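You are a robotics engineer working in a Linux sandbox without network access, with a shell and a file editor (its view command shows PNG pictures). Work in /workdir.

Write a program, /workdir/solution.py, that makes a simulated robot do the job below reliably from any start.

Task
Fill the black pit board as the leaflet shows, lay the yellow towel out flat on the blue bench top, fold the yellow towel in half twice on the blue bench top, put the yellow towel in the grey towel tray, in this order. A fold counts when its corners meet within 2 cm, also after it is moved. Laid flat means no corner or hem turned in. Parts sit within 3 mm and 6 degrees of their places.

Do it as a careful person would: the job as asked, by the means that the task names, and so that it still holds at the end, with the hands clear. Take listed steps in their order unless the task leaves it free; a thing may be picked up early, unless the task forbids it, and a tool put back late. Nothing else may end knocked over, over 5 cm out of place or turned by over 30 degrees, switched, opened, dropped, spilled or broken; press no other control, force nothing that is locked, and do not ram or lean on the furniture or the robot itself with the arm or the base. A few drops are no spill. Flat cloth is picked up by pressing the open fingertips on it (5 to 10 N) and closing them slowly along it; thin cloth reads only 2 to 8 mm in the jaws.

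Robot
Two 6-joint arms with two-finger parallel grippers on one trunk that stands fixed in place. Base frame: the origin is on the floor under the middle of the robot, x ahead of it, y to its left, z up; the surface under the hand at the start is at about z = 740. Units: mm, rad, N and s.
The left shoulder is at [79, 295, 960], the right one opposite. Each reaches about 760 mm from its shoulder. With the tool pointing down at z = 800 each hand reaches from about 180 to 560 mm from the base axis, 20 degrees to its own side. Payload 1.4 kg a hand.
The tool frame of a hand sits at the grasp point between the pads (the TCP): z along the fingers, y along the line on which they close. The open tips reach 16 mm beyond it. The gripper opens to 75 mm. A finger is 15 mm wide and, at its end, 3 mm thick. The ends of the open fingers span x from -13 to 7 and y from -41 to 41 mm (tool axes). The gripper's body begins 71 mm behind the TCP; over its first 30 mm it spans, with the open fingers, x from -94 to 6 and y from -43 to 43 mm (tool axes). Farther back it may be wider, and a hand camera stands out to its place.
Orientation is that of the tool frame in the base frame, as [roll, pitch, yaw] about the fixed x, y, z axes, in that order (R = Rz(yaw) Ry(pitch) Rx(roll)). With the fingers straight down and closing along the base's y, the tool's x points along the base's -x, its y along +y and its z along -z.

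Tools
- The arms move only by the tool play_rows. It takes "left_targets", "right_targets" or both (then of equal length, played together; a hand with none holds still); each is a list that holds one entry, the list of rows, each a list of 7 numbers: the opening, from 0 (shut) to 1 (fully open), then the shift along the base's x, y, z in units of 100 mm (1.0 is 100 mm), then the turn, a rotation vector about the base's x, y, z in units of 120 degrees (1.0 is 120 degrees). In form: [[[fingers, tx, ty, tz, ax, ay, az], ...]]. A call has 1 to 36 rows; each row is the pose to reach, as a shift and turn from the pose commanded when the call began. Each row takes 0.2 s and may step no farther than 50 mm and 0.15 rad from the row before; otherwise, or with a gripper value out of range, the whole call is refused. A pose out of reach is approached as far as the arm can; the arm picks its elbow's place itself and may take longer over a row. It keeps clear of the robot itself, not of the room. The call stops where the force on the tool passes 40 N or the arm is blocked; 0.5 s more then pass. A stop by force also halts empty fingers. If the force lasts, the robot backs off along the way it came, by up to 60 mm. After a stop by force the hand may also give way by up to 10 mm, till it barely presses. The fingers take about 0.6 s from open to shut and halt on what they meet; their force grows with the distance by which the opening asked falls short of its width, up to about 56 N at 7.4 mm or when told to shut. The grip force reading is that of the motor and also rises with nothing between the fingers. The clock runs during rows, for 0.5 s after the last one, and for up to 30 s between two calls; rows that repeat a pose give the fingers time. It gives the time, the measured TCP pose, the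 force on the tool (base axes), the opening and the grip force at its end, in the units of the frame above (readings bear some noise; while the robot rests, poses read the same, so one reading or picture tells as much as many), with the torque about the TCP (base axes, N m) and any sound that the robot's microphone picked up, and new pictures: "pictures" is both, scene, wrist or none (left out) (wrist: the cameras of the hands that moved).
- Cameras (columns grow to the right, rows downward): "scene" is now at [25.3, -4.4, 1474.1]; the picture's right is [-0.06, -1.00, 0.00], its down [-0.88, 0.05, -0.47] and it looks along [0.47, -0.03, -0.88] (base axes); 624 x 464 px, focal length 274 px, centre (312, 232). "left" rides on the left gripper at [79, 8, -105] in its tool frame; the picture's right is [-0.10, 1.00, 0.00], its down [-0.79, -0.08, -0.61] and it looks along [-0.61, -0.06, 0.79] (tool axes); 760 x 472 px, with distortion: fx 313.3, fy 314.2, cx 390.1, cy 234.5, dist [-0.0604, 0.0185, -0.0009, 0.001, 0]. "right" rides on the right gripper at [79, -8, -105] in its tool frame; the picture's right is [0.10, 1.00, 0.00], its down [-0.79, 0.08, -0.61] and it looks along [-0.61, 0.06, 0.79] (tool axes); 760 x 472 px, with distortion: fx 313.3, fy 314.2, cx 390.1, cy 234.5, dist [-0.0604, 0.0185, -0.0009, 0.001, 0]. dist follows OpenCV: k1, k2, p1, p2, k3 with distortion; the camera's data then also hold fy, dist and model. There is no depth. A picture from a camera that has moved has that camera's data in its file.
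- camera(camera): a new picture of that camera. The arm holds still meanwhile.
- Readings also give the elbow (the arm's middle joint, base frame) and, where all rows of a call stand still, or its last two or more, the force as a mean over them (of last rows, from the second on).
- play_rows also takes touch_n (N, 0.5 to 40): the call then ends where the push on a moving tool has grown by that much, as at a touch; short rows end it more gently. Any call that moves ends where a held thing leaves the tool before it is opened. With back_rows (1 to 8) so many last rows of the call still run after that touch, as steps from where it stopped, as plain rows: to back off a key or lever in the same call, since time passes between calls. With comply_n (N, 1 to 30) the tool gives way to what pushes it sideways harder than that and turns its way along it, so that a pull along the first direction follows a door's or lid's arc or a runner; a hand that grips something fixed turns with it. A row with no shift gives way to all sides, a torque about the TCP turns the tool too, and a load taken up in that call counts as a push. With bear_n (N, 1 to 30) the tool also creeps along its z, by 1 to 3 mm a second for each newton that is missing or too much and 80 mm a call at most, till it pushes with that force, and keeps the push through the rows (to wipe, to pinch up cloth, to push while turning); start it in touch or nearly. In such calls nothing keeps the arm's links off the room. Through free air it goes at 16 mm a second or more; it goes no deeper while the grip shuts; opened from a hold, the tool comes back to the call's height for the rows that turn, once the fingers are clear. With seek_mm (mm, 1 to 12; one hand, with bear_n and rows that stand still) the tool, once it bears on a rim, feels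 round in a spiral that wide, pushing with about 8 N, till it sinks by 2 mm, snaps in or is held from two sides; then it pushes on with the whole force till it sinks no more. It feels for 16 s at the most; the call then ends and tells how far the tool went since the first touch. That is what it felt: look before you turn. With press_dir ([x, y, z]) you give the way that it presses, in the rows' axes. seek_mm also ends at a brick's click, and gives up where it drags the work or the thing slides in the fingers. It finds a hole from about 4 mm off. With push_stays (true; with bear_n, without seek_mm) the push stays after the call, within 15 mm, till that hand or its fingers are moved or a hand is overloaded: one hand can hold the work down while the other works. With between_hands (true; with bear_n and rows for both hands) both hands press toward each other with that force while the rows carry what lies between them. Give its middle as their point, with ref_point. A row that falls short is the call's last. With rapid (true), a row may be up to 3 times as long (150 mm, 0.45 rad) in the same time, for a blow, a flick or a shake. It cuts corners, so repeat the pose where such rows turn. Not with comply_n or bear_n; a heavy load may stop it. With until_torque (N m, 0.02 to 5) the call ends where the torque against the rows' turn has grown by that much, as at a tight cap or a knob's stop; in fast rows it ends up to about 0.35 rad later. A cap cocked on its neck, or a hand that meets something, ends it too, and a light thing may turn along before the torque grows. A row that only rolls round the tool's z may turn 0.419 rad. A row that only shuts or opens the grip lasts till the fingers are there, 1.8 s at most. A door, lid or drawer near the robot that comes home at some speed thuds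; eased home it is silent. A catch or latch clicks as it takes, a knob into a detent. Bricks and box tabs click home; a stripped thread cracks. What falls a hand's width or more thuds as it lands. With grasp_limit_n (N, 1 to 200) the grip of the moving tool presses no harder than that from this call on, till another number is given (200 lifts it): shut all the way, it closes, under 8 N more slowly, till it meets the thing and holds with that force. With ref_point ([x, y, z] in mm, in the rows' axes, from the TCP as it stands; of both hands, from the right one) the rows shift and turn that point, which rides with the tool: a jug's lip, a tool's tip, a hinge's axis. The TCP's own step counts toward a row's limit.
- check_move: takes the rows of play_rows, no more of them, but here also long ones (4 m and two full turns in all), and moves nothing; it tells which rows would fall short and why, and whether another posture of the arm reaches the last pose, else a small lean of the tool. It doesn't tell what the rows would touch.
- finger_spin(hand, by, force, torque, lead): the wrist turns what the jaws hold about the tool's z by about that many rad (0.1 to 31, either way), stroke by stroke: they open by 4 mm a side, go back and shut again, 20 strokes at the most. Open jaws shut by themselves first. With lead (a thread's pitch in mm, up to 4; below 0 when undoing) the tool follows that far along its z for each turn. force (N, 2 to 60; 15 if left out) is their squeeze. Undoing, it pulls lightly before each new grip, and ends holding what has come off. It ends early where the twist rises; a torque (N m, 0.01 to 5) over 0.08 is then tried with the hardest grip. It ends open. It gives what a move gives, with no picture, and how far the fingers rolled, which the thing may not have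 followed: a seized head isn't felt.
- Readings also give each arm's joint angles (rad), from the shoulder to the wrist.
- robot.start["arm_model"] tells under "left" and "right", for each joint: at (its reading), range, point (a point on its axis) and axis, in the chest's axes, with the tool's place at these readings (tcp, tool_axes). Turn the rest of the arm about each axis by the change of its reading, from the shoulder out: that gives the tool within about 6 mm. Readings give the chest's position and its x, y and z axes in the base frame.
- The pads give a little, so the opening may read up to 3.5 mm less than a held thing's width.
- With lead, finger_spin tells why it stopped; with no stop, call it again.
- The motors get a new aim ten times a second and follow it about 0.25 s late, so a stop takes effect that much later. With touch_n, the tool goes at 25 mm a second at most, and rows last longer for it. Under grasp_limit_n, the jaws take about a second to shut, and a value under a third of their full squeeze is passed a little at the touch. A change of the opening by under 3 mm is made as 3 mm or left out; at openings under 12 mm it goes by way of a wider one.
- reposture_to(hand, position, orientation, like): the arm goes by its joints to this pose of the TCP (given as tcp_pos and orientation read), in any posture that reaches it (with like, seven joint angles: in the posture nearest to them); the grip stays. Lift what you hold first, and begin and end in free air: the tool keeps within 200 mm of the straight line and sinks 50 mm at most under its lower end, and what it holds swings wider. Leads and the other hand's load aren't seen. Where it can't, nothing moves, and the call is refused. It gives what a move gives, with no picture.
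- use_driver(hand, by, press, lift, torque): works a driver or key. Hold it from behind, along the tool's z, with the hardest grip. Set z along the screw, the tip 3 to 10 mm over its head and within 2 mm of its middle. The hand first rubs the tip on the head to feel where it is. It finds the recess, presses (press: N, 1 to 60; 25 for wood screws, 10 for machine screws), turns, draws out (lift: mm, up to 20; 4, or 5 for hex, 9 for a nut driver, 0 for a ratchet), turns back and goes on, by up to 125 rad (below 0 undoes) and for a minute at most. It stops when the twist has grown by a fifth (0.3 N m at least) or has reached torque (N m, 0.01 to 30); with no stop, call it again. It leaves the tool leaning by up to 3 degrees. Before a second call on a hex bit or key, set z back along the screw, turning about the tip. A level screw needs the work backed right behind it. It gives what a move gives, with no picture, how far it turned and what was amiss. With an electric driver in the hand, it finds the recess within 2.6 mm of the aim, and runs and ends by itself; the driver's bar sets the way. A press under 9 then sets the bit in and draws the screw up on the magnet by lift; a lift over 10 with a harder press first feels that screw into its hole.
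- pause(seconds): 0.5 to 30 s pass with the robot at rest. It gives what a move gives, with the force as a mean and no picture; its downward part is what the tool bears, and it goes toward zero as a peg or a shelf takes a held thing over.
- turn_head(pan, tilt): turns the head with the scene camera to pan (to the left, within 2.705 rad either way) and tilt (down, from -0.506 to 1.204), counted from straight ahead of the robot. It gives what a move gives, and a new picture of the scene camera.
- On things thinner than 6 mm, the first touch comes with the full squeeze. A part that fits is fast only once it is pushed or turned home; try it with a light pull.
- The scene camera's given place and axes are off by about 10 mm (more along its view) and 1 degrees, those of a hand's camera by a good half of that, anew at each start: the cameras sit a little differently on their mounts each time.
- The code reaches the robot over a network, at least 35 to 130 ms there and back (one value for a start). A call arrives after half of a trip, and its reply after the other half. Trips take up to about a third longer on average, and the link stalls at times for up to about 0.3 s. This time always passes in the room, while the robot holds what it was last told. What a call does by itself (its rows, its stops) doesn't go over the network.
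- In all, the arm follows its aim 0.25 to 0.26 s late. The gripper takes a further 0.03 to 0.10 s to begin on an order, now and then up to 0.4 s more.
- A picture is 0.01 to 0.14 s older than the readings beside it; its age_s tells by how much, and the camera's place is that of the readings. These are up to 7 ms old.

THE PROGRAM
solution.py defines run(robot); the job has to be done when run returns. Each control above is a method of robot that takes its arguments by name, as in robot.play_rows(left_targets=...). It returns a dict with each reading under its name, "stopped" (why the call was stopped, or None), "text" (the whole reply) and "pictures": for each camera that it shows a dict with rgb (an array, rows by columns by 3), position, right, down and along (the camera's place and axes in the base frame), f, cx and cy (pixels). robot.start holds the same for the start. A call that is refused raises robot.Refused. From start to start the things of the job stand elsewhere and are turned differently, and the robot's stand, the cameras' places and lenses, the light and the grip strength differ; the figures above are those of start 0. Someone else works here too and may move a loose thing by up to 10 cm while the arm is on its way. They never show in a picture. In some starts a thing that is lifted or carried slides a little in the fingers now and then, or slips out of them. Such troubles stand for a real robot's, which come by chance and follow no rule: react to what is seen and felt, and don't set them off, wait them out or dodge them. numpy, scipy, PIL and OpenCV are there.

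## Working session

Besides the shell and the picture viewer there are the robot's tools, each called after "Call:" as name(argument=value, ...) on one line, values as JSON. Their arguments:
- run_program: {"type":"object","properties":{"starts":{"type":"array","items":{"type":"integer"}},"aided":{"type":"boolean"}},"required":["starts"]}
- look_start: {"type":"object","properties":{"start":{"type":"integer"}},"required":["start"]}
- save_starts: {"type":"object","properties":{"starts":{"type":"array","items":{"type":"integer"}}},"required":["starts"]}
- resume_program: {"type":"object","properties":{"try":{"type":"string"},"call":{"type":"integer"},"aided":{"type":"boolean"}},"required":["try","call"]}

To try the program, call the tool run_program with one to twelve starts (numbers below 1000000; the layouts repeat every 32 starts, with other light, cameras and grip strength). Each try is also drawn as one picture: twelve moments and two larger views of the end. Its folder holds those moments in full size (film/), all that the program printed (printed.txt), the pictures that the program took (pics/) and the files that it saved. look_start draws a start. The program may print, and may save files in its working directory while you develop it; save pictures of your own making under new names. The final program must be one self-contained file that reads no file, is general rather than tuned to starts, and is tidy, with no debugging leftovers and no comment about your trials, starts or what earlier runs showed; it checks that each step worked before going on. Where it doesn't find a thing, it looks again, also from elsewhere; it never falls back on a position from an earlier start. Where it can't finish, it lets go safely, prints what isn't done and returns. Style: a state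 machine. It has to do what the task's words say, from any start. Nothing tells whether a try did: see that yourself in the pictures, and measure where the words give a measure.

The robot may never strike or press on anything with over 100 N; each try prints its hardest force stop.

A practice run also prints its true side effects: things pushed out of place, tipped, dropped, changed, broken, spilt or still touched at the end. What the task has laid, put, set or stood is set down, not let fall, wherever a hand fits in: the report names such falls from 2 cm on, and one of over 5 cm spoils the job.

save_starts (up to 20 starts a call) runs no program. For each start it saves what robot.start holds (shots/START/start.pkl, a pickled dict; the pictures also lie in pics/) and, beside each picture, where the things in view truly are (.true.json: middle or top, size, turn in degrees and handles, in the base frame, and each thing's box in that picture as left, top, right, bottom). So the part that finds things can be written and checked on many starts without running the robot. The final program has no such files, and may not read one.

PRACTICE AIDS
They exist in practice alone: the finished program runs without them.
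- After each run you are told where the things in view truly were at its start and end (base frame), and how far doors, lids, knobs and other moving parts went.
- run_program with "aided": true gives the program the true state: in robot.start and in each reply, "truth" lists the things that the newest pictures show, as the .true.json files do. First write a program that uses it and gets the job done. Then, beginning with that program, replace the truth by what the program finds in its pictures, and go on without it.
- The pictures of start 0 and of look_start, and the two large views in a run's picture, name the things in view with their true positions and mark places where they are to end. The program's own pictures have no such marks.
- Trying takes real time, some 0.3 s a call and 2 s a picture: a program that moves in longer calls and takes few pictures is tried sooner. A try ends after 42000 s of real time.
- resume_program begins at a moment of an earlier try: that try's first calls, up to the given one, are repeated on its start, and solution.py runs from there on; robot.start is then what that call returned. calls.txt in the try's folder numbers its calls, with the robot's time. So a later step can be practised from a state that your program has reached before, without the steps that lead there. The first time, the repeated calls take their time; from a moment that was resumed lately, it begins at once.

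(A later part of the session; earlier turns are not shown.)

```bash
cd /workdir; wc -l src/* dev/*; ls runs
```

```text
   105 src/10_geometry.py
    43 src/20_kinematics.py
   254 src/30_vision.py
   155 src/40_models.py
   211 src/45_finding.py
   232 src/50_arms.py
   202 src/60_moving.py
   324 src/70_parts.py
     9 dev/build.sh
    24 dev/common.py
    23 dev/ex1.py
    26 dev/ex2.py
    23 dev/ex3.py
     6 dev/ex4.py
    40 dev/ex5.py
    66 dev/ex6.py
    79 dev/ex7.py
    34 dev/fake.py
    15 dev/hook.py
    78 dev/kin0.py
    53 dev/lib.py
    12 dev/mont.py
    13 dev/story.py
  2027 total
002_start1
004_start1
005_start17
005_start2
005_start26
006_start0
007_start0
007_start1
007_start10
007_start13
007_start17
007_start20
007_start26
007_start29
007_start30
007_start6
007_start7
007_start9
008_start1
008_start2
008_start30
009_start1
009_start2
010_start1
010_start10
010_start33
010_start43
011_start1
011_start129
011_start161
011_start193
011_start225
011_start33
011_start65
011_start97
```

```bash
cd /workdir; cat src/10_geometry.py src/20_kinematics.py src/30_vision.py
```

```text
import copy
import itertools
import math

import cv2
import numpy as np
from scipy.optimize import least_squares
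from scipy.sparse.csgraph import shortest_path
from scipy.spatial import ConvexHull
from scipy.spatial.distance import cdist
from scipy.spatial.transform import Rotation

BENCH = 740.0
BENCH_HALF = np.array([350.0, 650.0])
SIDE = {"left": 1, "right": -1}
OTHER = {"left": "right", "right": "left"}
UP = np.array([0.0, 0.0, 1.0])
rad = math.radians
norm = np.linalg.norm
inv = np.linalg.inv


class Trouble(Exception):
    """A step has not worked; the state machine decides what follows."""


# ---------------------------------------------------------------- geometry


def rx(a):
    c, s = math.cos(a), math.sin(a)
    return np.array([[1, 0, 0], [0, c, -s], [0, s, c]])


def ry(a):
    c, s = math.cos(a), math.sin(a)
    return np.array([[c, 0, s], [0, 1, 0], [-s, 0, c]])


def rz(a):
    c, s = math.cos(a), math.sin(a)
    return np.array([[c, -s, 0], [s, c, 0], [0, 0, 1]])


def rotm(vector):
    return cv2.Rodrigues(np.array(vector, float))[0]


def rotvec(R):
    return Rotation.from_matrix(R).as_rotvec()


def pose(p=(0, 0, 0), R=None):
    T = np.eye(4)
    T[:3, 3] = p
    if R is not None:
        T[:3, :3] = R
    return T


def apply(T, points):
    return np.asarray(points, float) @ T[:3, :3].T + T[:3, 3]


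def shifted(T, by):
    return pose(T[:3, 3] + by, T[:3, :3])


def nudged(T, d):
    """T after a small shift d[:3] and turn d[3:], both in its own axes."""
    return T @ pose(d[:3], rotm(d[3:]))


def offset(A, B):
    """The d for which nudged(A, d) is B."""
    E = inv(A) @ B
    return np.r_[E[:3, 3], rotvec(E[:3, :3])]


def unit(v):
    v = np.asarray(v, float)
    return v / np.maximum(norm(v, axis=-1, keepdims=True), 1e-9)


def wrap(angle, period=2 * math.pi):
    return (angle + period / 2) % period - period / 2


def bearing(v):
    return math.atan2(v[1], v[0])


def level(angle):
    return np.array([math.cos(angle), math.sin(angle), 0.0])


def at_height(p, z):
    return np.array([p[0], p[1], z], float)


def tool(p, heading, lean=0.0):
    """Tool pose with a level closing line; the fingers lean along heading, away from the camera."""
    return pose(p, rz(heading) @ ry(math.pi - lean))


# ---------------------------------------------------------------- arm kinematics

UPPER_ARM, FOREARM, BEND = 264.0, math.hypot(60, 245), math.atan2(60, 245)
LINKS = np.array([[20, 0, 0], [0, 0, 264], [-60, 0, 245], [0, 0, 74.1], [0, 0, 0], [44, 0, 166.3]], float)
LOWEST = np.array([-1.9, -1.536, 0.3, -1.536, -1.536, -2.059])
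HIGHEST = np.array([1.9, 2.059, 3.054, 1.536, 1.536, 2.059])


def shoulder(hand):
    return np.array([60.0, 300.0 * SIDE[hand], 960.0])


def frames(hand, angles):
    """The frame at the end of each link; the last is the tool's."""
    T, result = pose(shoulder(hand)), []
    for turn, angle, link in zip((rz, ry, ry, ry, rx, rz), angles, LINKS):
        T = T @ pose(R=turn(angle)) @ pose(link)
        result.append(T)
    return result


def angles_for(hand, T):
    """Joint angles for a tool pose with the elbow up; the elbow is negative where it is too far."""
    wrist = apply(T, -LINKS[5]) - shoulder(hand)
    swing = bearing(wrist)
    M = rz(-swing) @ T[:3, :3]
    pitch = wrap(math.atan2(M[0, 2], M[2, 2]) - math.pi) + math.pi
    out = math.hypot(*wrist[:2]) - 20 - LINKS[3, 2] * math.sin(pitch)
    up = wrist[2] - LINKS[3, 2] * math.cos(pitch)
    cosine = (out**2 + up**2 - UPPER_ARM**2 - FOREARM**2) / (2 * UPPER_ARM * FOREARM)
    fold = math.acos(max(cosine, -1)) if cosine <= 1 else 0.0
    lift = math.atan2(out, up) - math.atan2(FOREARM * math.sin(fold), UPPER_ARM + FOREARM * math.cos(fold))
    elbow = fold + BEND if cosine <= 1 else 1 - cosine
    yaw = math.asin(min(1, max(-1, -M[1, 2])))
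    return np.array([swing, lift, elbow, pitch - lift - fold - BEND, yaw, math.atan2(M[1, 0], M[1, 1])])


def weight_torques(angles):
    """The torque of the arm's own weight on the shoulder, the elbow and the wrist (N m)."""
    upper, fore, hand = np.cumsum(angles[1:4])
    wrist = (1.0 + 0.49 * math.cos(angles[4])) * math.sin(hand)
    elbow = wrist + 5.2 * math.sin(fore - BEND)
    return np.array([elbow + 8.5 * math.sin(upper), elbow, wrist])
# ---------------------------------------------------------------- pictures and outline fitting


def tone(rgb):
    """Brightness and two colour ratios on a log scale, so that contrasts outlast the light."""
    log = np.log(np.asarray(rgb, np.float32) + 10)
    return np.stack([0.6 * log.mean(-1), log[..., 0] - log[..., 1], log[..., 2] - log[..., 1]], -1)


class Solid:
    """A convex piece of a thing. With no colour it only hides what lies behind it."""

    def __init__(self, points, colour=None, traced=True):
        points = np.array(points, float)
        hull = ConvexHull(points)
        self.points = points[hull.vertices]
        self.planes = np.unique(hull.equations.round(5), axis=0)
        self.low, self.high = self.points.min(0), self.points.max(0)
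        self.centre = (self.low + self.high) / 2
        self.radius = norm(self.points - self.centre, axis=1).max()
        self.tone = np.full(3, np.nan) if colour is None else tone(colour)
        self.traced = traced and colour is not None

    def depth(self, origin, rays):
        """How far each unit ray runs till it meets the piece."""
        depth = np.full(len(rays), np.inf)
        middle = self.centre - origin
        near = np.flatnonzero(middle @ middle - (rays @ middle) ** 2 < self.radius**2)
        if len(near):
            slope = rays[near] @ self.planes[:, :3].T
            reach = -(self.planes[:, :3] @ origin + self.planes[:, 3]) / np.where(slope == 0, 1e-12, slope)
            enter = np.where(slope < 0, reach, -np.inf).max(1)
            leave = np.where(slope >= 0, reach, np.inf).min(1)
            depth[near] = np.where((enter < leave) & (leave > 0), enter, np.inf)
        return depth


def rings(profile, sides, at=(0, 0), turn=0.0):
    a = turn + np.arange(sides) * 2 * math.pi / sides
    return np.vstack([np.c_[at[0] + r * np.cos(a), at[1] + r * np.sin(a), np.full(sides, z)] for r, z in profile])


def turned(profile, colour, at=(0, 0), sides=36, traced=True):
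    """An upright round piece from (radius, height) pairs."""
    return Solid(rings(profile, sides, at), colour, traced)


def block(xs, ys, zs, colour=None, traced=True):
    return Solid(list(itertools.product(xs, ys, zs)), colour, traced)


def moved(solid, T):
    result = copy.copy(solid)
    result.points, result.centre = apply(T, solid.points), apply(T, solid.centre)
    result.low, result.high = result.points.min(0), result.points.max(0)
    result.planes = solid.planes @ inv(T)
    return result


def first_hit(things, origin, rays):
    """Distance to, identity of and tone of what each ray meets among (solids, pose) pairs."""
    depth = np.full(len(rays), np.inf)
    which = np.zeros(len(rays), np.int64)
    tones = np.full((len(rays), 3), np.nan)
    for solids, T in things:
        start, along = (origin - T[:3, 3]) @ T[:3, :3], rays @ T[:3, :3]
        for solid in solids:
            d = solid.depth(start, along)
            nearer = d < depth
            depth[nearer], which[nearer], tones[nearer] = d[nearer], id(solid), solid.tone
    return depth, which, tones


class View:
    """A picture, the pose of its camera, and the known things that it shows."""

    def __init__(self, picture, T, things=()):
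        self.rgb = picture["rgb"].astype(np.float32)
        self.tones = tone(cv2.GaussianBlur(self.rgb, (0, 0), 0.7))
        self.size = np.array(self.rgb.shape[1::-1])
        self.focal = np.array([picture["f"], picture.get("fy", picture["f"])])
        self.centre = np.array([picture["cx"], picture["cy"]]) - 0.5
        self.dist = np.array(picture.get("dist", np.zeros(5)), float)
        self.T = T
        self.things = list(things)

    @property
    def eye(self):
        return self.T[:3, 3]

    def among(self, things):
        """The same view with more known things in it."""
        view = copy.copy(self)
        view.things = self.things + list(things)
        return view

    def pixels(self, local):
        """Pixels of points given in the camera's axes."""
        xy = local[..., :2] / np.maximum(local[..., 2:], 1e-3)
        x, y = xy[..., 0], xy[..., 1]
        r2 = np.minimum(x * x + y * y, 3.0)
        k1, k2, p1, p2, k3 = self.dist
        bend = 1 + r2 * (k1 + r2 * (k2 + r2 * k3))
        u = x * bend + 2 * p1 * x * y + p2 * (r2 + 2 * x * x)
        v = y * bend + 2 * p2 * x * y + p1 * (r2 + 2 * y * y)
        return np.stack([u, v], -1) * self.focal + self.centre

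    def project(self, points):
        return self.pixels((np.asarray(points, float) - self.eye) @ self.T[:3, :3])

    def rays(self, uv):
        flat = ((np.asarray(uv, float) - self.centre) / self.focal).reshape(-1, 1, 2)
        xy = cv2.undistortPoints(flat, np.eye(3), self.dist).reshape(-1, 2)
        return (unit(np.c_[xy, np.ones(len(xy))]) @ self.T[:3, :3].T).reshape(np.shape(uv)[:-1] + (3,))

    def on_plane(self, uv, z):
        rays = self.rays(uv)
        return self.eye + rays * (z - self.eye[2]) / np.minimum(rays[..., 2:], -1e-3)

    def shows(self, uv, rim=3):
        return ((uv > rim) & (uv < self.size - 1 - rim)).all(-1)

    def sample(self, image, uv):
        return cv2.remap(image, uv.astype(np.float32), None, cv2.INTER_LINEAR, borderMode=cv2.BORDER_REPLICATE)


class Outline:
    """Points on the visible rims of a thing, with their normals and the contrast expected there."""

    def __init__(self, view, solids, T, spacing=3.5, behind=None, clear=2.0):
        to_camera = inv(view.T) @ T
        points, outward, owner = [np.zeros((0, 3))], [np.zeros((0, 2))], [np.zeros(0, np.int64)]
        for solid in solids:
            local = apply(to_camera, solid.points)
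            if not solid.traced or local[:, 2].min() < 8:
                continue
            flat = local[:, :2] / local[:, 2:] * view.focal[0]
            ring = cv2.convexHull(flat.astype(np.float32), returnPoints=False).ravel()
            ring = np.r_[ring, ring[0]]
            steps = np.diff(flat[ring], axis=0)
            run = np.r_[0, np.cumsum(norm(steps, axis=1))]
            s = np.arange(spacing / 2, run[-1], max(spacing, run[-1] / 300))
            k = np.searchsorted(run, s, "right") - 1
            share = ((s - run[k]) / (run[k + 1] - run[k]))[:, None]
            points.append(solid.points[ring[k]] * (1 - share) + solid.points[ring[k + 1]] * share)
            outward.append(unit(steps[k])[:, ::-1] * [1, -1])
            owner.append(np.full(len(s), id(solid)))
        points, outward, owner = np.vstack(points), np.vstack(outward), np.concatenate(owner)
        local = apply(to_camera, points)
        shown = view.shows(view.pixels(local), 5)
        points, outward, owner, local = points[shown], outward[shown], owner[shown], local[shown]
        aside = np.c_[outward, np.zeros(len(local))] * local[:, 2:] / view.focal[0]
        rays = unit(np.vstack([local - aside, local + aside, local + clear * aside])) @ view.T[:3, :3].T
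        depth, which, tones = first_hit(view.things + [(solids, T)], view.eye, rays)
        if behind is not None:
            tones[np.isinf(depth)] = tone(behind)
        inner, outer, beyond = tones.reshape(3, -1, 3)
        good = (which[: len(owner)] == owner) & (norm(inner - outer, axis=1) > 0.1) & ~np.isnan(beyond[:, 0])
        good &= depth.reshape(3, -1)[1] > norm(local, axis=1) - 6
        self.points, self.owner, self.contrast = points[good], owner[good], (inner - outer)[good]
        self.uv = view.pixels(local[good])
        along = view.pixels((local + aside[:, [1, 0, 2]] * [1, -1, 0])[good]) - self.uv
        self.normal = unit(along)[:, ::-1] * [-1, 1]

    def search(self, view, reach):
        """For each point, how far along its normal the expected contrast lies, and how clear it is."""
        if not len(self.uv):
            return np.zeros(0), np.zeros(0)
        s = np.arange(-reach - 3, reach + 3.01, 0.5)
        line = self.uv[:, None] + s[:, None] * self.normal[:, None]
        size = norm(self.contrast, axis=1)
        profile = np.einsum("nsc,nc->ns", view.sample(view.tones, line), self.contrast / size[:, None])
        drop = (profile[:, :-6] - profile[:, 6:]) / np.minimum(size, 0.7)[:, None]
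        peak = (drop[:, 3:-3] >= drop[:, 2:-4]) & (drop[:, 3:-3] > drop[:, 4:-2])
        strength = np.tanh(2.5 * drop[:, 3:-3]) * peak
        best = (strength * np.exp(-0.5 * (s[6:-6] / reach) ** 2)).argmax(1)
        found, clarity = s[6:-6][best], strength[np.arange(len(best)), best]
        fine = np.arange(-3, 3.01, 0.5)
        for _ in range(2):
            rgb = view.sample(view.rgb, self.uv[:, None] + (found[:, None] + fine)[..., None] * self.normal[:, None])
            slope = np.einsum("nsc,nc->ns", -np.diff(rgb, axis=1), unit(rgb[:, 2] - rgb[:, -3]))
            weight = np.maximum(slope, 0) ** 2 * np.exp(-0.5 * ((fine[1:] - 0.25) / 2) ** 2) + 1e-9
            found = found + weight @ (fine[1:] - 0.25) / weight.sum(1)
        return found, np.where(clarity > 0.3, clarity, 0)


def slopes(view, blur):
    """Half-size maps of the tones' slopes along columns and rows, with their size evened out."""
    small = cv2.GaussianBlur(cv2.pyrDown(view.tones), (0, 0), 0.7)
    both = np.dstack([cv2.Sobel(small, -1, 1, 0), cv2.Sobel(small, -1, 0, 1)]) / 8
    both /= norm(both, axis=2, keepdims=True) + 0.04
    return cv2.GaussianBlur(both, (0, 0), blur)


def slide(view, solids, guesses, reach, behind=None, blur=1.0):
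    """Slide the outline of each guessed pose over the picture; (score, pose) pairs, the best first."""
    r = int(reach / 2) + 1
    padded = np.pad(slopes(view, blur), ((r, r), (r, r), (0, 0)))
    grid = np.mgrid[-r : r + 1, -r : r + 1]
    fade = 1 - 0.15 * (grid**2).sum(0) / r**2
    results = []
    for T in guesses:
        outline = Outline(view, solids, T, 3.0, behind)
        if len(outline.uv) < 12:
            continue
        score = np.zeros((2 * r + 1, 2 * r + 1), np.float32)
        wanted = -(outline.normal[:, :, None] * unit(outline.contrast)[:, None]).reshape(-1, 6).astype(np.float32)
        picks = np.unique(np.linspace(0, len(wanted) - 1, 220).astype(int))
        for (u, v), w in zip((outline.uv[picks] / 2).round().astype(int), wanted[picks]):
            score += padded[v : v + 2 * r + 1, u : u + 2 * r + 1] @ w
        v, u = np.unravel_index((score * fade).argmax(), score.shape)
        middle = apply(T, outline.points.mean(0))
        before, after = unit(middle - view.eye), view.rays(view.project(middle) + 2.0 * np.array([u - r, v - r]))
        swing = pose(view.eye) @ pose(R=rotm(np.cross(before, after))) @ pose(-view.eye)
        results.append((score[v, u] * fade[v, u] / (len(picks) + 10), swing @ T))
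    return sorted(results, key=lambda result: -result[0])


class Fit:
    """The pose of a thing that best explains its outlines in some views.

    The prior is a pose and the spread, in its own axes, of three shifts (mm) and turns (degrees).
    """

    def __init__(self, views, solids, T, spread, prior=None, reaches=(8, 5, 3, 2, 2), behind=None):
        prior = T if prior is None else prior
        stiffness = np.diag(1 / (np.array(spread) * [1, 1, 1, rad(1), rad(1), rad(1)]) ** 2)
        self.T, self.share, self.count, self.cov, self.edges = T, 0.0, 0, inv(stiffness), []
        for reach in reaches:
            self.edges = []
            for view in views:
                outline = Outline(view, solids, self.T, behind=behind)
                found, clarity = outline.search(view, reach)
                self.edges.append((view, outline, outline.uv + found[:, None] * outline.normal, clarity))
            clarity = np.concatenate([edge[3] for edge in self.edges])
            if (clarity > 0).sum() < 8:
                self.share = 0.0
                return
            for _ in range(3):
                miss = self.misses(self.T)
                steps = np.diag([0.01, 0.01, 0.01, 1e-4, 1e-4, 1e-4])
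                J = np.array([(self.misses(nudged(self.T, d)) - miss) / d.sum() for d in steps]).T
                weight = clarity / (1 + (miss / (0.3 * reach)) ** 2) ** 2
                information = (J.T * weight) @ J + stiffness
                pull = J.T @ (weight * miss) - stiffness @ offset(self.T, prior)
                self.T = nudged(self.T, -np.linalg.solve(information, pull))
            agree = (abs(self.misses(self.T)) < 1.2) & (clarity > 0)
            self.share, self.count, self.cov = agree.mean(), int(agree.sum()), inv(information)

    def misses(self, T):
        parts = [((v.project(apply(T, o.points)) - uv) * o.normal).sum(1) for v, o, uv, _ in self.edges]
        return np.concatenate(parts)
```

```bash
cd /workdir; cat src/40_models.py src/45_finding.py
```

```text
# ---------------------------------------------------------------- the things and their shapes

BENCH_BLUE, BLACK, IVORY = (100, 120, 146), (42, 42, 42), (195, 190, 178)
RED, BLUE = (160, 35, 32), (38, 68, 135)
ORANGE, GREEN, GREY, YELLOW = (200, 90, 20), (35, 105, 45), (165, 165, 165), (190, 155, 45)
STEEL, WHITE, PAPER, TRAY_GREY = (160, 155, 150), (225, 218, 210), (180, 176, 170), (118, 116, 112)
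MIRRORED, ANY_BACKDROP = (85, 95, 110), (130, 130, 140)

CAMERA_MOUNT = {
    "left": pose([79.2, 7.7, -104.3], rotm([-0.4964, -0.5474, 1.6017])),
    "right": pose([79.2, -7.7, -103.8], rotm([-0.5335, -0.4838, 1.4152])),
}


def finger_pieces(colour):
    knee = [[7.3, 6.7, -12.2], [7.3, 1.0, -12.2], [-21.0, 0.2, -2.4], [-17.0, 4.2, -2.4]]
    tip = [[6.5, 2.5, 15.8], [5.4, 0.1, 16.4], [-5.2, 0.0, 15.8], [-5.2, 1.5, 15.8]]
    root = [[8.3, 20.6, -48.0], [-43.0, 1.8, -27.2], [8.3, 22, -55], [8.3, 2, -55], [-56, 3, -55], [-56, 20, -55]]
    return {s: [Solid(np.array(knee + end) * [1, s, 1], colour) for end in (tip, root)] for s in (1, -1)}


FINGER_MASKS = finger_pieces(None)
FINGERS = finger_pieces(BLACK)
PALM = [block((-94, 10), (-75, 75), (-90, -46))]


def gripper(T, width, fingers=FINGER_MASKS):
    """The gripper at tool pose T as (solids, pose) pairs."""
    return [(PALM, T)] + [(fingers[s], T @ pose([0, s * width / 2, 0])) for s in (1, -1)]


PLATE, PEG_TOP, WIDE_PEG_TOP, TUBE_TOP = 14.0, 38.5, 30.5, 46.0


def board_solids():
    rims = ((0.75, 2), (0, 4), (0, 12), (1.5, PLATE))
    plate = [[i * (118 - b), j * (74 - b), z] for b, z in rims for i in (-1, 1) for j in (-1, 1)]
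    solids = [Solid(plate, BLACK), turned([(17.8, PLATE), (17.8, 28), (15.3, WIDE_PEG_TOP)], IVORY, (0, -38))]
    for x, colour in ((-84, RED), (84, BLUE)):
        for y in (-40, 40):
            solids.append(turned([(27, PLATE), (27, PLATE + 0.2)], colour, (x, y)))
            solids.append(turned([(12, PLATE), (12, 36), (9.5, PEG_TOP)], IVORY, (x, y)))
    tubes = ((-38, ORANGE), (0, GREEN), (38, GREY))
    return solids + [turned([(12, PLATE), (12, TUBE_TOP)], colour, (x, 42)) for x, colour in tubes]


def nut_solids(colour):
    """A flange and a hexagon whose flats face the nut's x."""
    corners = rings([(20.9, 5), (20.9, 17.3)], 6, turn=rad(30))
    return [turned([(23, 0), (23, 5)], colour), Solid(np.vstack([corners, rings([(17.5, 20)], 36)]), colour)]


def socket_solids():
    return [
        turned([(25, 0), (25, 27)], MIRRORED, traced=False),
        turned([(24.9, 27), (24.9, 27.3)], STEEL),
        turned([(16, 27.3), (16, 42)], STEEL),
        block((-6.3, 6.3), (-6.3, 6.3), (42, 42.2), (20, 20, 20)),
    ]


def marker_solids():
    barrel = turned([(6.4, 0), (7.4, 1.5), (7.4, 88.3)], ORANGE, sides=24)
    return [barrel, turned([(7.9, 88.3), (7.9, 124), (6.4, 126)], WHITE, sides=24)]


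def valve_tool_solids():
    handle = turned([(5.2, 0), (6.7, 2), (6.7, 59), (4.7, 62)], GREEN, sides=24)
    return [handle, turned([(1.8, 62), (1.8, 90)], STEEL, sides=12)]


def tester_solids():
    head = turned([(6.5, 107.7), (8.6, 114), (8.6, 121), (5, 126.5), (2, 128)], BLACK, sides=24)
    return [turned([(5.9, 0), (5.9, 107.7)], STEEL, sides=24), head]


def tray_solids():
    def slab(bottom, top):
        return np.vstack([rings([(9, bottom), (9, top)], 16, (i * 104, j * 99)) for i in (-1, 1) for j in (-1, 1)])

    return [Solid(slab(0, 24.5), MIRRORED, traced=False), Solid(slab(24.5, 25), TRAY_GREY)]


def leaflet_solids():
    """A sheet that leans back over its foot; its x points away from the reader."""
    sheet = [[x + d, y, z] for x, z in ((-96.5, 0), (43.5, 265)) for y in (-210, 210) for d in (0, 3)]
    return [Solid(sheet, PAPER), block((-93, 96.5), (-210, 210), (0, 2), PAPER)]


BENCH_TOP = [block((-350, 350), (-650, 650), (-0.5, 0), BENCH_BLUE)]
WALLS = [block((350, 450), (-2000, 2000), (-700, 1500)), block((-1500, 450), (650, 750), (-700, 1500))]
PLATFORM = [block((-300, 168), (-480, 480), (0, 868))]
HEAD_POLE = [block((-90, 60), (-60, 60), (860, 1520))]


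class Thing:
    """A rigid thing, and its pose once it has been seen.

    At rest it has the pose `lying` on the bench, turned any way; it looks the same after a turn by `period`.
    """

    def __init__(self, name, solids, period=360, lying=pose()):
        self.name, self.solids, self.period, self.lying = name, solids, rad(period), lying
        self.T = None
        points = apply(lying, np.vstack([solid.points for solid in solids]))
        self.radius, self.height = norm(points[:, :2], axis=1).max(), points[:, 2].max()

    def at(self, p, turn):
        return pose(at_height(p, BENCH), rz(turn)) @ self.lying

    def spot(self, T=None):
        """Where it rests and how it is turned."""
        foot = (self.T if T is None else T) @ inv(self.lying)
        return at_height(foot[:3, 3], BENCH), bearing(foot[:3, 0])

    def middle(self, T=None):
        return apply((self.T if T is None else T) @ inv(self.lying), [0, 0, self.height / 2])


class Ring(Thing):
    """A nut or the socket: it goes over a peg and is held from above, clear of its flange."""

    def __init__(self, name, solids, period, width, flange, pegs, peg_top):
        super().__init__(name, solids, period)
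        self.width, self.flange, self.depth, self.clear = width, flange, peg_top - PLATE, 50
        self.seats, self.seat = [np.array([x, y, PLATE]) for x, y in pegs], None
        centres = rings([(self.radius - 10, 10), (width / 2 - 8, self.height - 10)], 8)
        self.balls = np.c_[centres, np.full(16, 10)]


class Pen(Thing):
    """A tool that stands in a tube; its z runs from its lower to its upper end, past two places to hold it."""

    def __init__(self, name, solids, width, grips, tube):
        self.length = max(solid.high[2] for solid in solids)
        super().__init__(name, solids, 360, pose([-self.length / 2, 0, width / 2], ry(rad(90))))
        self.width, self.grips, self.depth = width, grips, TUBE_TOP - PLATE
        self.clear = self.length - grips[1] + 22
        self.seats, self.seat = [np.array([tube, 42, PLATE])], None
        self.balls = np.array([[0, 0, z, width / 2] for z in np.linspace(width / 2, self.length - 6, 12)])


def kit():
    """The loose parts in the order of the leaflet."""
    nuts = [
        Ring(f"{name} wheel nut", nut_solids(colour), 60, 36, 5, [(x, -40), (x, 40)], PEG_TOP)
        for name, colour, x in (("red", RED, -84), ("blue", BLUE, 84))
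        for _ in range(2)
    ]
    return nuts + [
        Ring("socket", socket_solids(), 90, 32, 27.3, [(0, -38)], WIDE_PEG_TOP),
        Pen("valve tool", valve_tool_solids(), 13, (14, 51), 0),
        Pen("paint marker", marker_solids(), 15, (28, 72), -38),
        Pen("pressure tester", tester_solids(), 12, (28, 68), 38),
    ]
# ---------------------------------------------------------------- finding things on the bench

TONE_WEIGHTS = np.array([0.7, 1.0, 1.0], np.float32)


def unhidden(view, things):
    """The mask of the pixels in which none of the things stands before the bench."""
    v, u = np.mgrid[1 : view.size[1] : 3, 1 : view.size[0] : 3]
    rays = view.rays(np.dstack([u, v])).reshape(-1, 3)
    free = (np.isinf(first_hit(things, view.eye, rays)[0]) & (rays[:, 2] < -0.2)).reshape(u.shape)
    free = cv2.erode(free.astype(np.float32), np.ones((3, 3)))
    return cv2.resize(free, tuple(view.size), interpolation=cv2.INTER_LINEAR)


def bench_tone(view, free):
    """The tone of the bench top in this picture."""
    grid = np.mgrid[300:820:8, -460:420:8, 0:1].reshape(3, -1).T + [0, 0, BENCH]
    uv = view.project(grid)
    uv = uv[view.shows(uv) & ((grid - view.eye) @ view.T[:3, 2] > 30)].round().astype(int)
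    tones = view.tones[uv[:, 1], uv[:, 0]][free[uv[:, 1], uv[:, 0]] > 0.5]
    blueness = tones[:, 2] - tones[:, 1]
    if len(tones) < 50:
        return tone(BENCH_BLUE)
    return np.median(tones[abs(blueness - np.percentile(blueness, 85)) < 0.06], axis=0)


class Plan:
    """What a picture shows of a level rectangle, seen from straight above: x runs down the rows, y along them."""

    def __init__(self, view, low, high, z, cell):
        self.low, self.z, self.cell = np.array(low[:2], float), z, cell
        x, y = np.mgrid[low[0] : high[0] : cell, low[1] : high[1] : cell]
        self.points = np.dstack([x, y, np.full(x.shape, z)])
        self.uv = view.project(self.points)
        self.seen = view.shows(self.uv, 1) & ((self.points - view.eye) @ view.T[:3, 2] > 30)
        self.view = view

    def of(self, image):
        return self.view.sample(image, self.uv)

    def point(self, row, column):
        return np.r_[self.low + self.cell * np.array([row, column]), self.z]


def stencil(thing, turn, cell):
    """How a thing differs from the bench when seen from above, and the cells that count."""
    n = int(thing.radius / cell) + 4
    x, y = np.mgrid[-n : n + 1, -n : n + 1] * cell
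    eye = np.array([0, 0, BENCH + 5000])
    rays = unit(np.dstack([x, y, np.full(x.shape, BENCH)]).reshape(-1, 3) - eye)
    tones = first_hit([(thing.solids, thing.at([0, 0], turn))], eye, rays)[2].reshape(x.shape + (3,))
    window = cv2.dilate((~np.isnan(tones[..., 0])).astype(np.float32), np.ones((5, 5)))
    difference = np.nan_to_num(tones - tone(BENCH_BLUE)).astype(np.float32) * TONE_WEIGHTS
    return cv2.GaussianBlur(difference, (0, 0), 0.8), window


def likely_spots(view, thing, free, low, high, count=4):
    """Resting poses at which the colours match a thing's; (score, pose) pairs, the best first."""
    cell = 6.0 if thing.radius > 100 else 3.0
    rim = thing.radius + 5 * cell
    plan = Plan(view, np.array(low[:2]) - rim, np.array(high[:2]) + rim, BENCH + thing.height / 2, cell)
    towel = cv2.dilate(cv2.erode(yellow(view).astype(np.float32), np.ones((5, 5))), np.ones((11, 11)))
    valid = (plan.of(free * (towel < 0.5)) > 0.5) * plan.seen.astype(np.float32)
    found = (plan.of(view.tones) - bench_tone(view, free)).astype(np.float32) * TONE_WEIGHTS * valid[..., None]
    power = (found**2).sum(2)
    turns = [0.0] if thing.radius < 30 else np.arange(0, thing.period - 0.01, rad(10))
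    scores = []
    for turn in turns:
        wanted, window = stencil(thing, turn, cell)
        own = (wanted**2).sum(2)
        common = cv2.matchTemplate(found, wanted, cv2.TM_CCORR)
        total = cv2.matchTemplate(np.dstack([power, valid]), np.dstack([window, own]), cv2.TM_CCORR)
        scores.append(2 * common / (total + 0.3 * own.sum()))
    best, which = np.max(scores, axis=0), np.argmax(scores, axis=0)
    half, spots = len(window) // 2, []
    for _ in range(count):
        row, column = np.unravel_index(best.argmax(), best.shape)
        if best[row, column] > 0.25:
            spots.append((best[row, column], thing.at(plan.point(row + half, column + half), turns[which[row, column]])))
        cv2.circle(best, (int(column), int(row)), int(min(thing.radius * 1.5, 50) / cell), 0, -1)
    return spots


def resting_fit(view, thing, T, give=1.0):
    """Fit a thing that rests on the bench near T; give scales how far the picture's pose may be off."""
    spread = np.array([15, 15, 2 * give, 0.7 * give, 0.7 * give, 15])
    if isinstance(thing, Pen):
        spread = np.array([2 * give, 15, 15, 15, 1.5, 0.5])
    place, turn = thing.spot(T)
    turns = np.radians([-4, 0, 4, 176, 180, 184] if isinstance(thing, Pen) else [-4, 0, 4])
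    if isinstance(thing, Ring):
        turns = np.arange(0, thing.period - 0.01, rad(15))
    reach = min(60, (32 if isinstance(thing, Pen) else 14) * view.focal[0] / norm(place - view.eye))
    guesses = slide(view, thing.solids, [thing.at(place, turn + t) for t in turns], reach, BENCH_BLUE)
    fits = []
    for _, guess in guesses[:3] or [(0, T)]:
        middle = view.on_plane(view.project(thing.middle(guess)), BENCH + thing.height / 2)
        start = thing.at(middle, thing.spot(guess)[1])
        fits.append(Fit([view], thing.solids, start, spread, reaches=(6, 4, 3, 2), behind=BENCH_BLUE))
    return max(fits, key=lambda fit: fit.share)


def yellow(view):
    """How much each pixel looks like the towel, from 0 to 1."""
    red, blue = view.tones[..., 1], view.tones[..., 2]
    return np.clip((-blue - 0.35) / 0.4, 0, 1) * (red > -0.15) * (red < 0.2 - 0.3 * blue)


def towel_outline(view, free, z=BENCH + 4):
    """The rim of the largest yellow patch, as points at height z."""
    mask = cv2.morphologyEx((yellow(view) * free > 0.5).astype(np.uint8), cv2.MORPH_OPEN, np.ones((3, 3)))
    rims = cv2.findContours(mask, cv2.RETR_EXTERNAL, cv2.CHAIN_APPROX_NONE)[0]
    rims = [view.on_plane(rim[:, 0], z) for rim in rims if len(rim) > 20]
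    rim = max(rims, key=area, default=None)
    return rim if rim is not None and area(rim) > 4000 else None


def area(polygon):
    return cv2.contourArea(polygon[:, :2].astype(np.float32))


class Scene:
    """What is known of the bench and the things on it."""

    def __init__(self):
        self.bench, self.leaflet = Thing("bench", BENCH_TOP), Thing("leaflet", leaflet_solids())
        self.board, self.tray = Thing("pit board", board_solids()), Thing("tray", tray_solids(), 180)
        self.heap, self.parts = None, kit()

    def seated(self):
        return [part for part in self.parts if part.seat is not None]

    def things(self, *but):
        """All that has been seen, as (solids, pose) pairs."""
        for part in self.seated():
            part.T = self.board.T @ part.seat
        known = [self.board, self.tray, self.leaflet, self.heap, *self.parts]
        return [(PLATFORM, pose())] + [(t.solids, t.T) for t in known if t and t.T is not None and t not in but]

    def obstacles(self, *but):
        return self.things(*but) + [(HEAD_POLE, pose())] + ([] if self.bench.T is None else [(WALLS, self.bench.T)])

    def bounds(self):
        return self.bench.T[:2, 3] - BENCH_HALF, self.bench.T[:2, 3] + BENCH_HALF

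    def open_bench(self, view, *but):
        """The mask of the pixels that should show bare bench."""
        free = unhidden(view, view.things + self.things(*but))
        v, u = np.mgrid[1 : view.size[1] : 3, 1 : view.size[0] : 3]
        on_top = (abs(view.on_plane(np.dstack([u, v]), BENCH) - self.bench.T[:3, 3])[..., :2] < BENCH_HALF).all(2)
        return free * cv2.resize(cv2.erode(on_top.astype(np.float32), np.ones((3, 3))), tuple(view.size))

    def find_bench(self, view):
        """Find the bench top; gives the view's pose, set right by that level rectangle."""
        view = view.among(self.things())
        plan = Plan(view, (100, -1100), (1150, 1100), BENCH, 5.0)
        tones = plan.of(view.tones) - bench_tone(view, unhidden(view, view.things))
        blue = (norm(tones[..., 1:], axis=2) < 0.1) & plan.seen
        rows, columns = np.flatnonzero(blue.sum(1) > 40), np.flatnonzero(blue.sum(0) > 25)
        if not len(rows) or not len(columns):
            raise Trouble("the bench top is not to be seen")
        guess = pose(plan.point(rows[-1], (columns[0] + columns[-1]) / 2) - [BENCH_HALF[0], 0, 0])
        guess = slide(view, BENCH_TOP, [guess], 24, GREY)[0][1]
        fit = Fit([view], BENCH_TOP, guess, [30, 30, 20, 1.5, 1.5, 1.5], pose(guess[:3, 3]), (12, 8, 5, 3, 2), (120,) * 3)
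        if fit.share < 0.4:
            raise Trouble("the bench's edges are unclear")
        self.bench.T = pose(at_height(fit.T[:3, 3], BENCH))
        return self.bench.T @ inv(fit.T) @ view.T

    def find(self, view, thing, near=None, within=130, least=0.6):
        """Look for a resting thing in a view, all over the bench or near a point; gives its outline's fit."""
        low, high = self.bounds() if near is None else (near[:2] - within, near[:2] + within)
        spots = likely_spots(view, thing, self.open_bench(view, thing), low, high, 3)
        if near is not None:
            spots.sort(key=lambda spot: norm(thing.spot(spot[1])[0] - near) / 400 - spot[0])
        for _, T in spots:
            fit = resting_fit(view.among(self.things(thing)), thing, T)
            if fit.share > least and fit.count > 20:
                return fit
        return None

    def find_leaflet(self, view):
        view, solids = view.among(self.things(self.leaflet)), self.leaflet.solids
        behind = self.board.spot()[0] + [250, 0, 0]
        guesses = [pose(behind + [0, y, 0], rz(rad(turn))) for y in (-160, 0, 160) for turn in (-8, 0, 8)]
        fit = resting_fit(view, self.leaflet, slide(view, solids, guesses, 50, BENCH_BLUE)[0][1])
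        if fit.share < 0.4:
            raise Trouble("the leaflet is not to be seen")
        self.leaflet.T = fit.T

    def find_heap(self, view):
        """Note where the crumpled towel is in the way."""
        rim = towel_outline(view, self.open_bench(view, self.heap, self.tray), BENCH + 15)
        self.heap = None
        if rim is not None:
            middle = at_height(rim.mean(0), BENCH)
            foot = (rim - middle) * [1, 1, 0]
            self.heap = Thing("towel", [Solid(np.vstack([0.9 * foot, 0.5 * foot + [0, 0, 65]]))])
            self.heap.T = pose(middle)

    def glimpse(self, view, parts):
        """Note the likeliest place of each part; a closer look has to confirm it."""
        for part in parts:
            part.T = None
        free, taken = self.open_bench(view), []
        spots = [(*spot, part) for part in parts for spot in likely_spots(view, part, free, *self.bounds())]
        for score, T, part in sorted(spots, key=lambda spot: -spot[0]):
            balls = placed(T, part.balls)
            if score > 0.35 and part.T is None and all(gap_between(balls, other) > -8 for other in taken):
                part.T = T
                taken.append(balls)
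```

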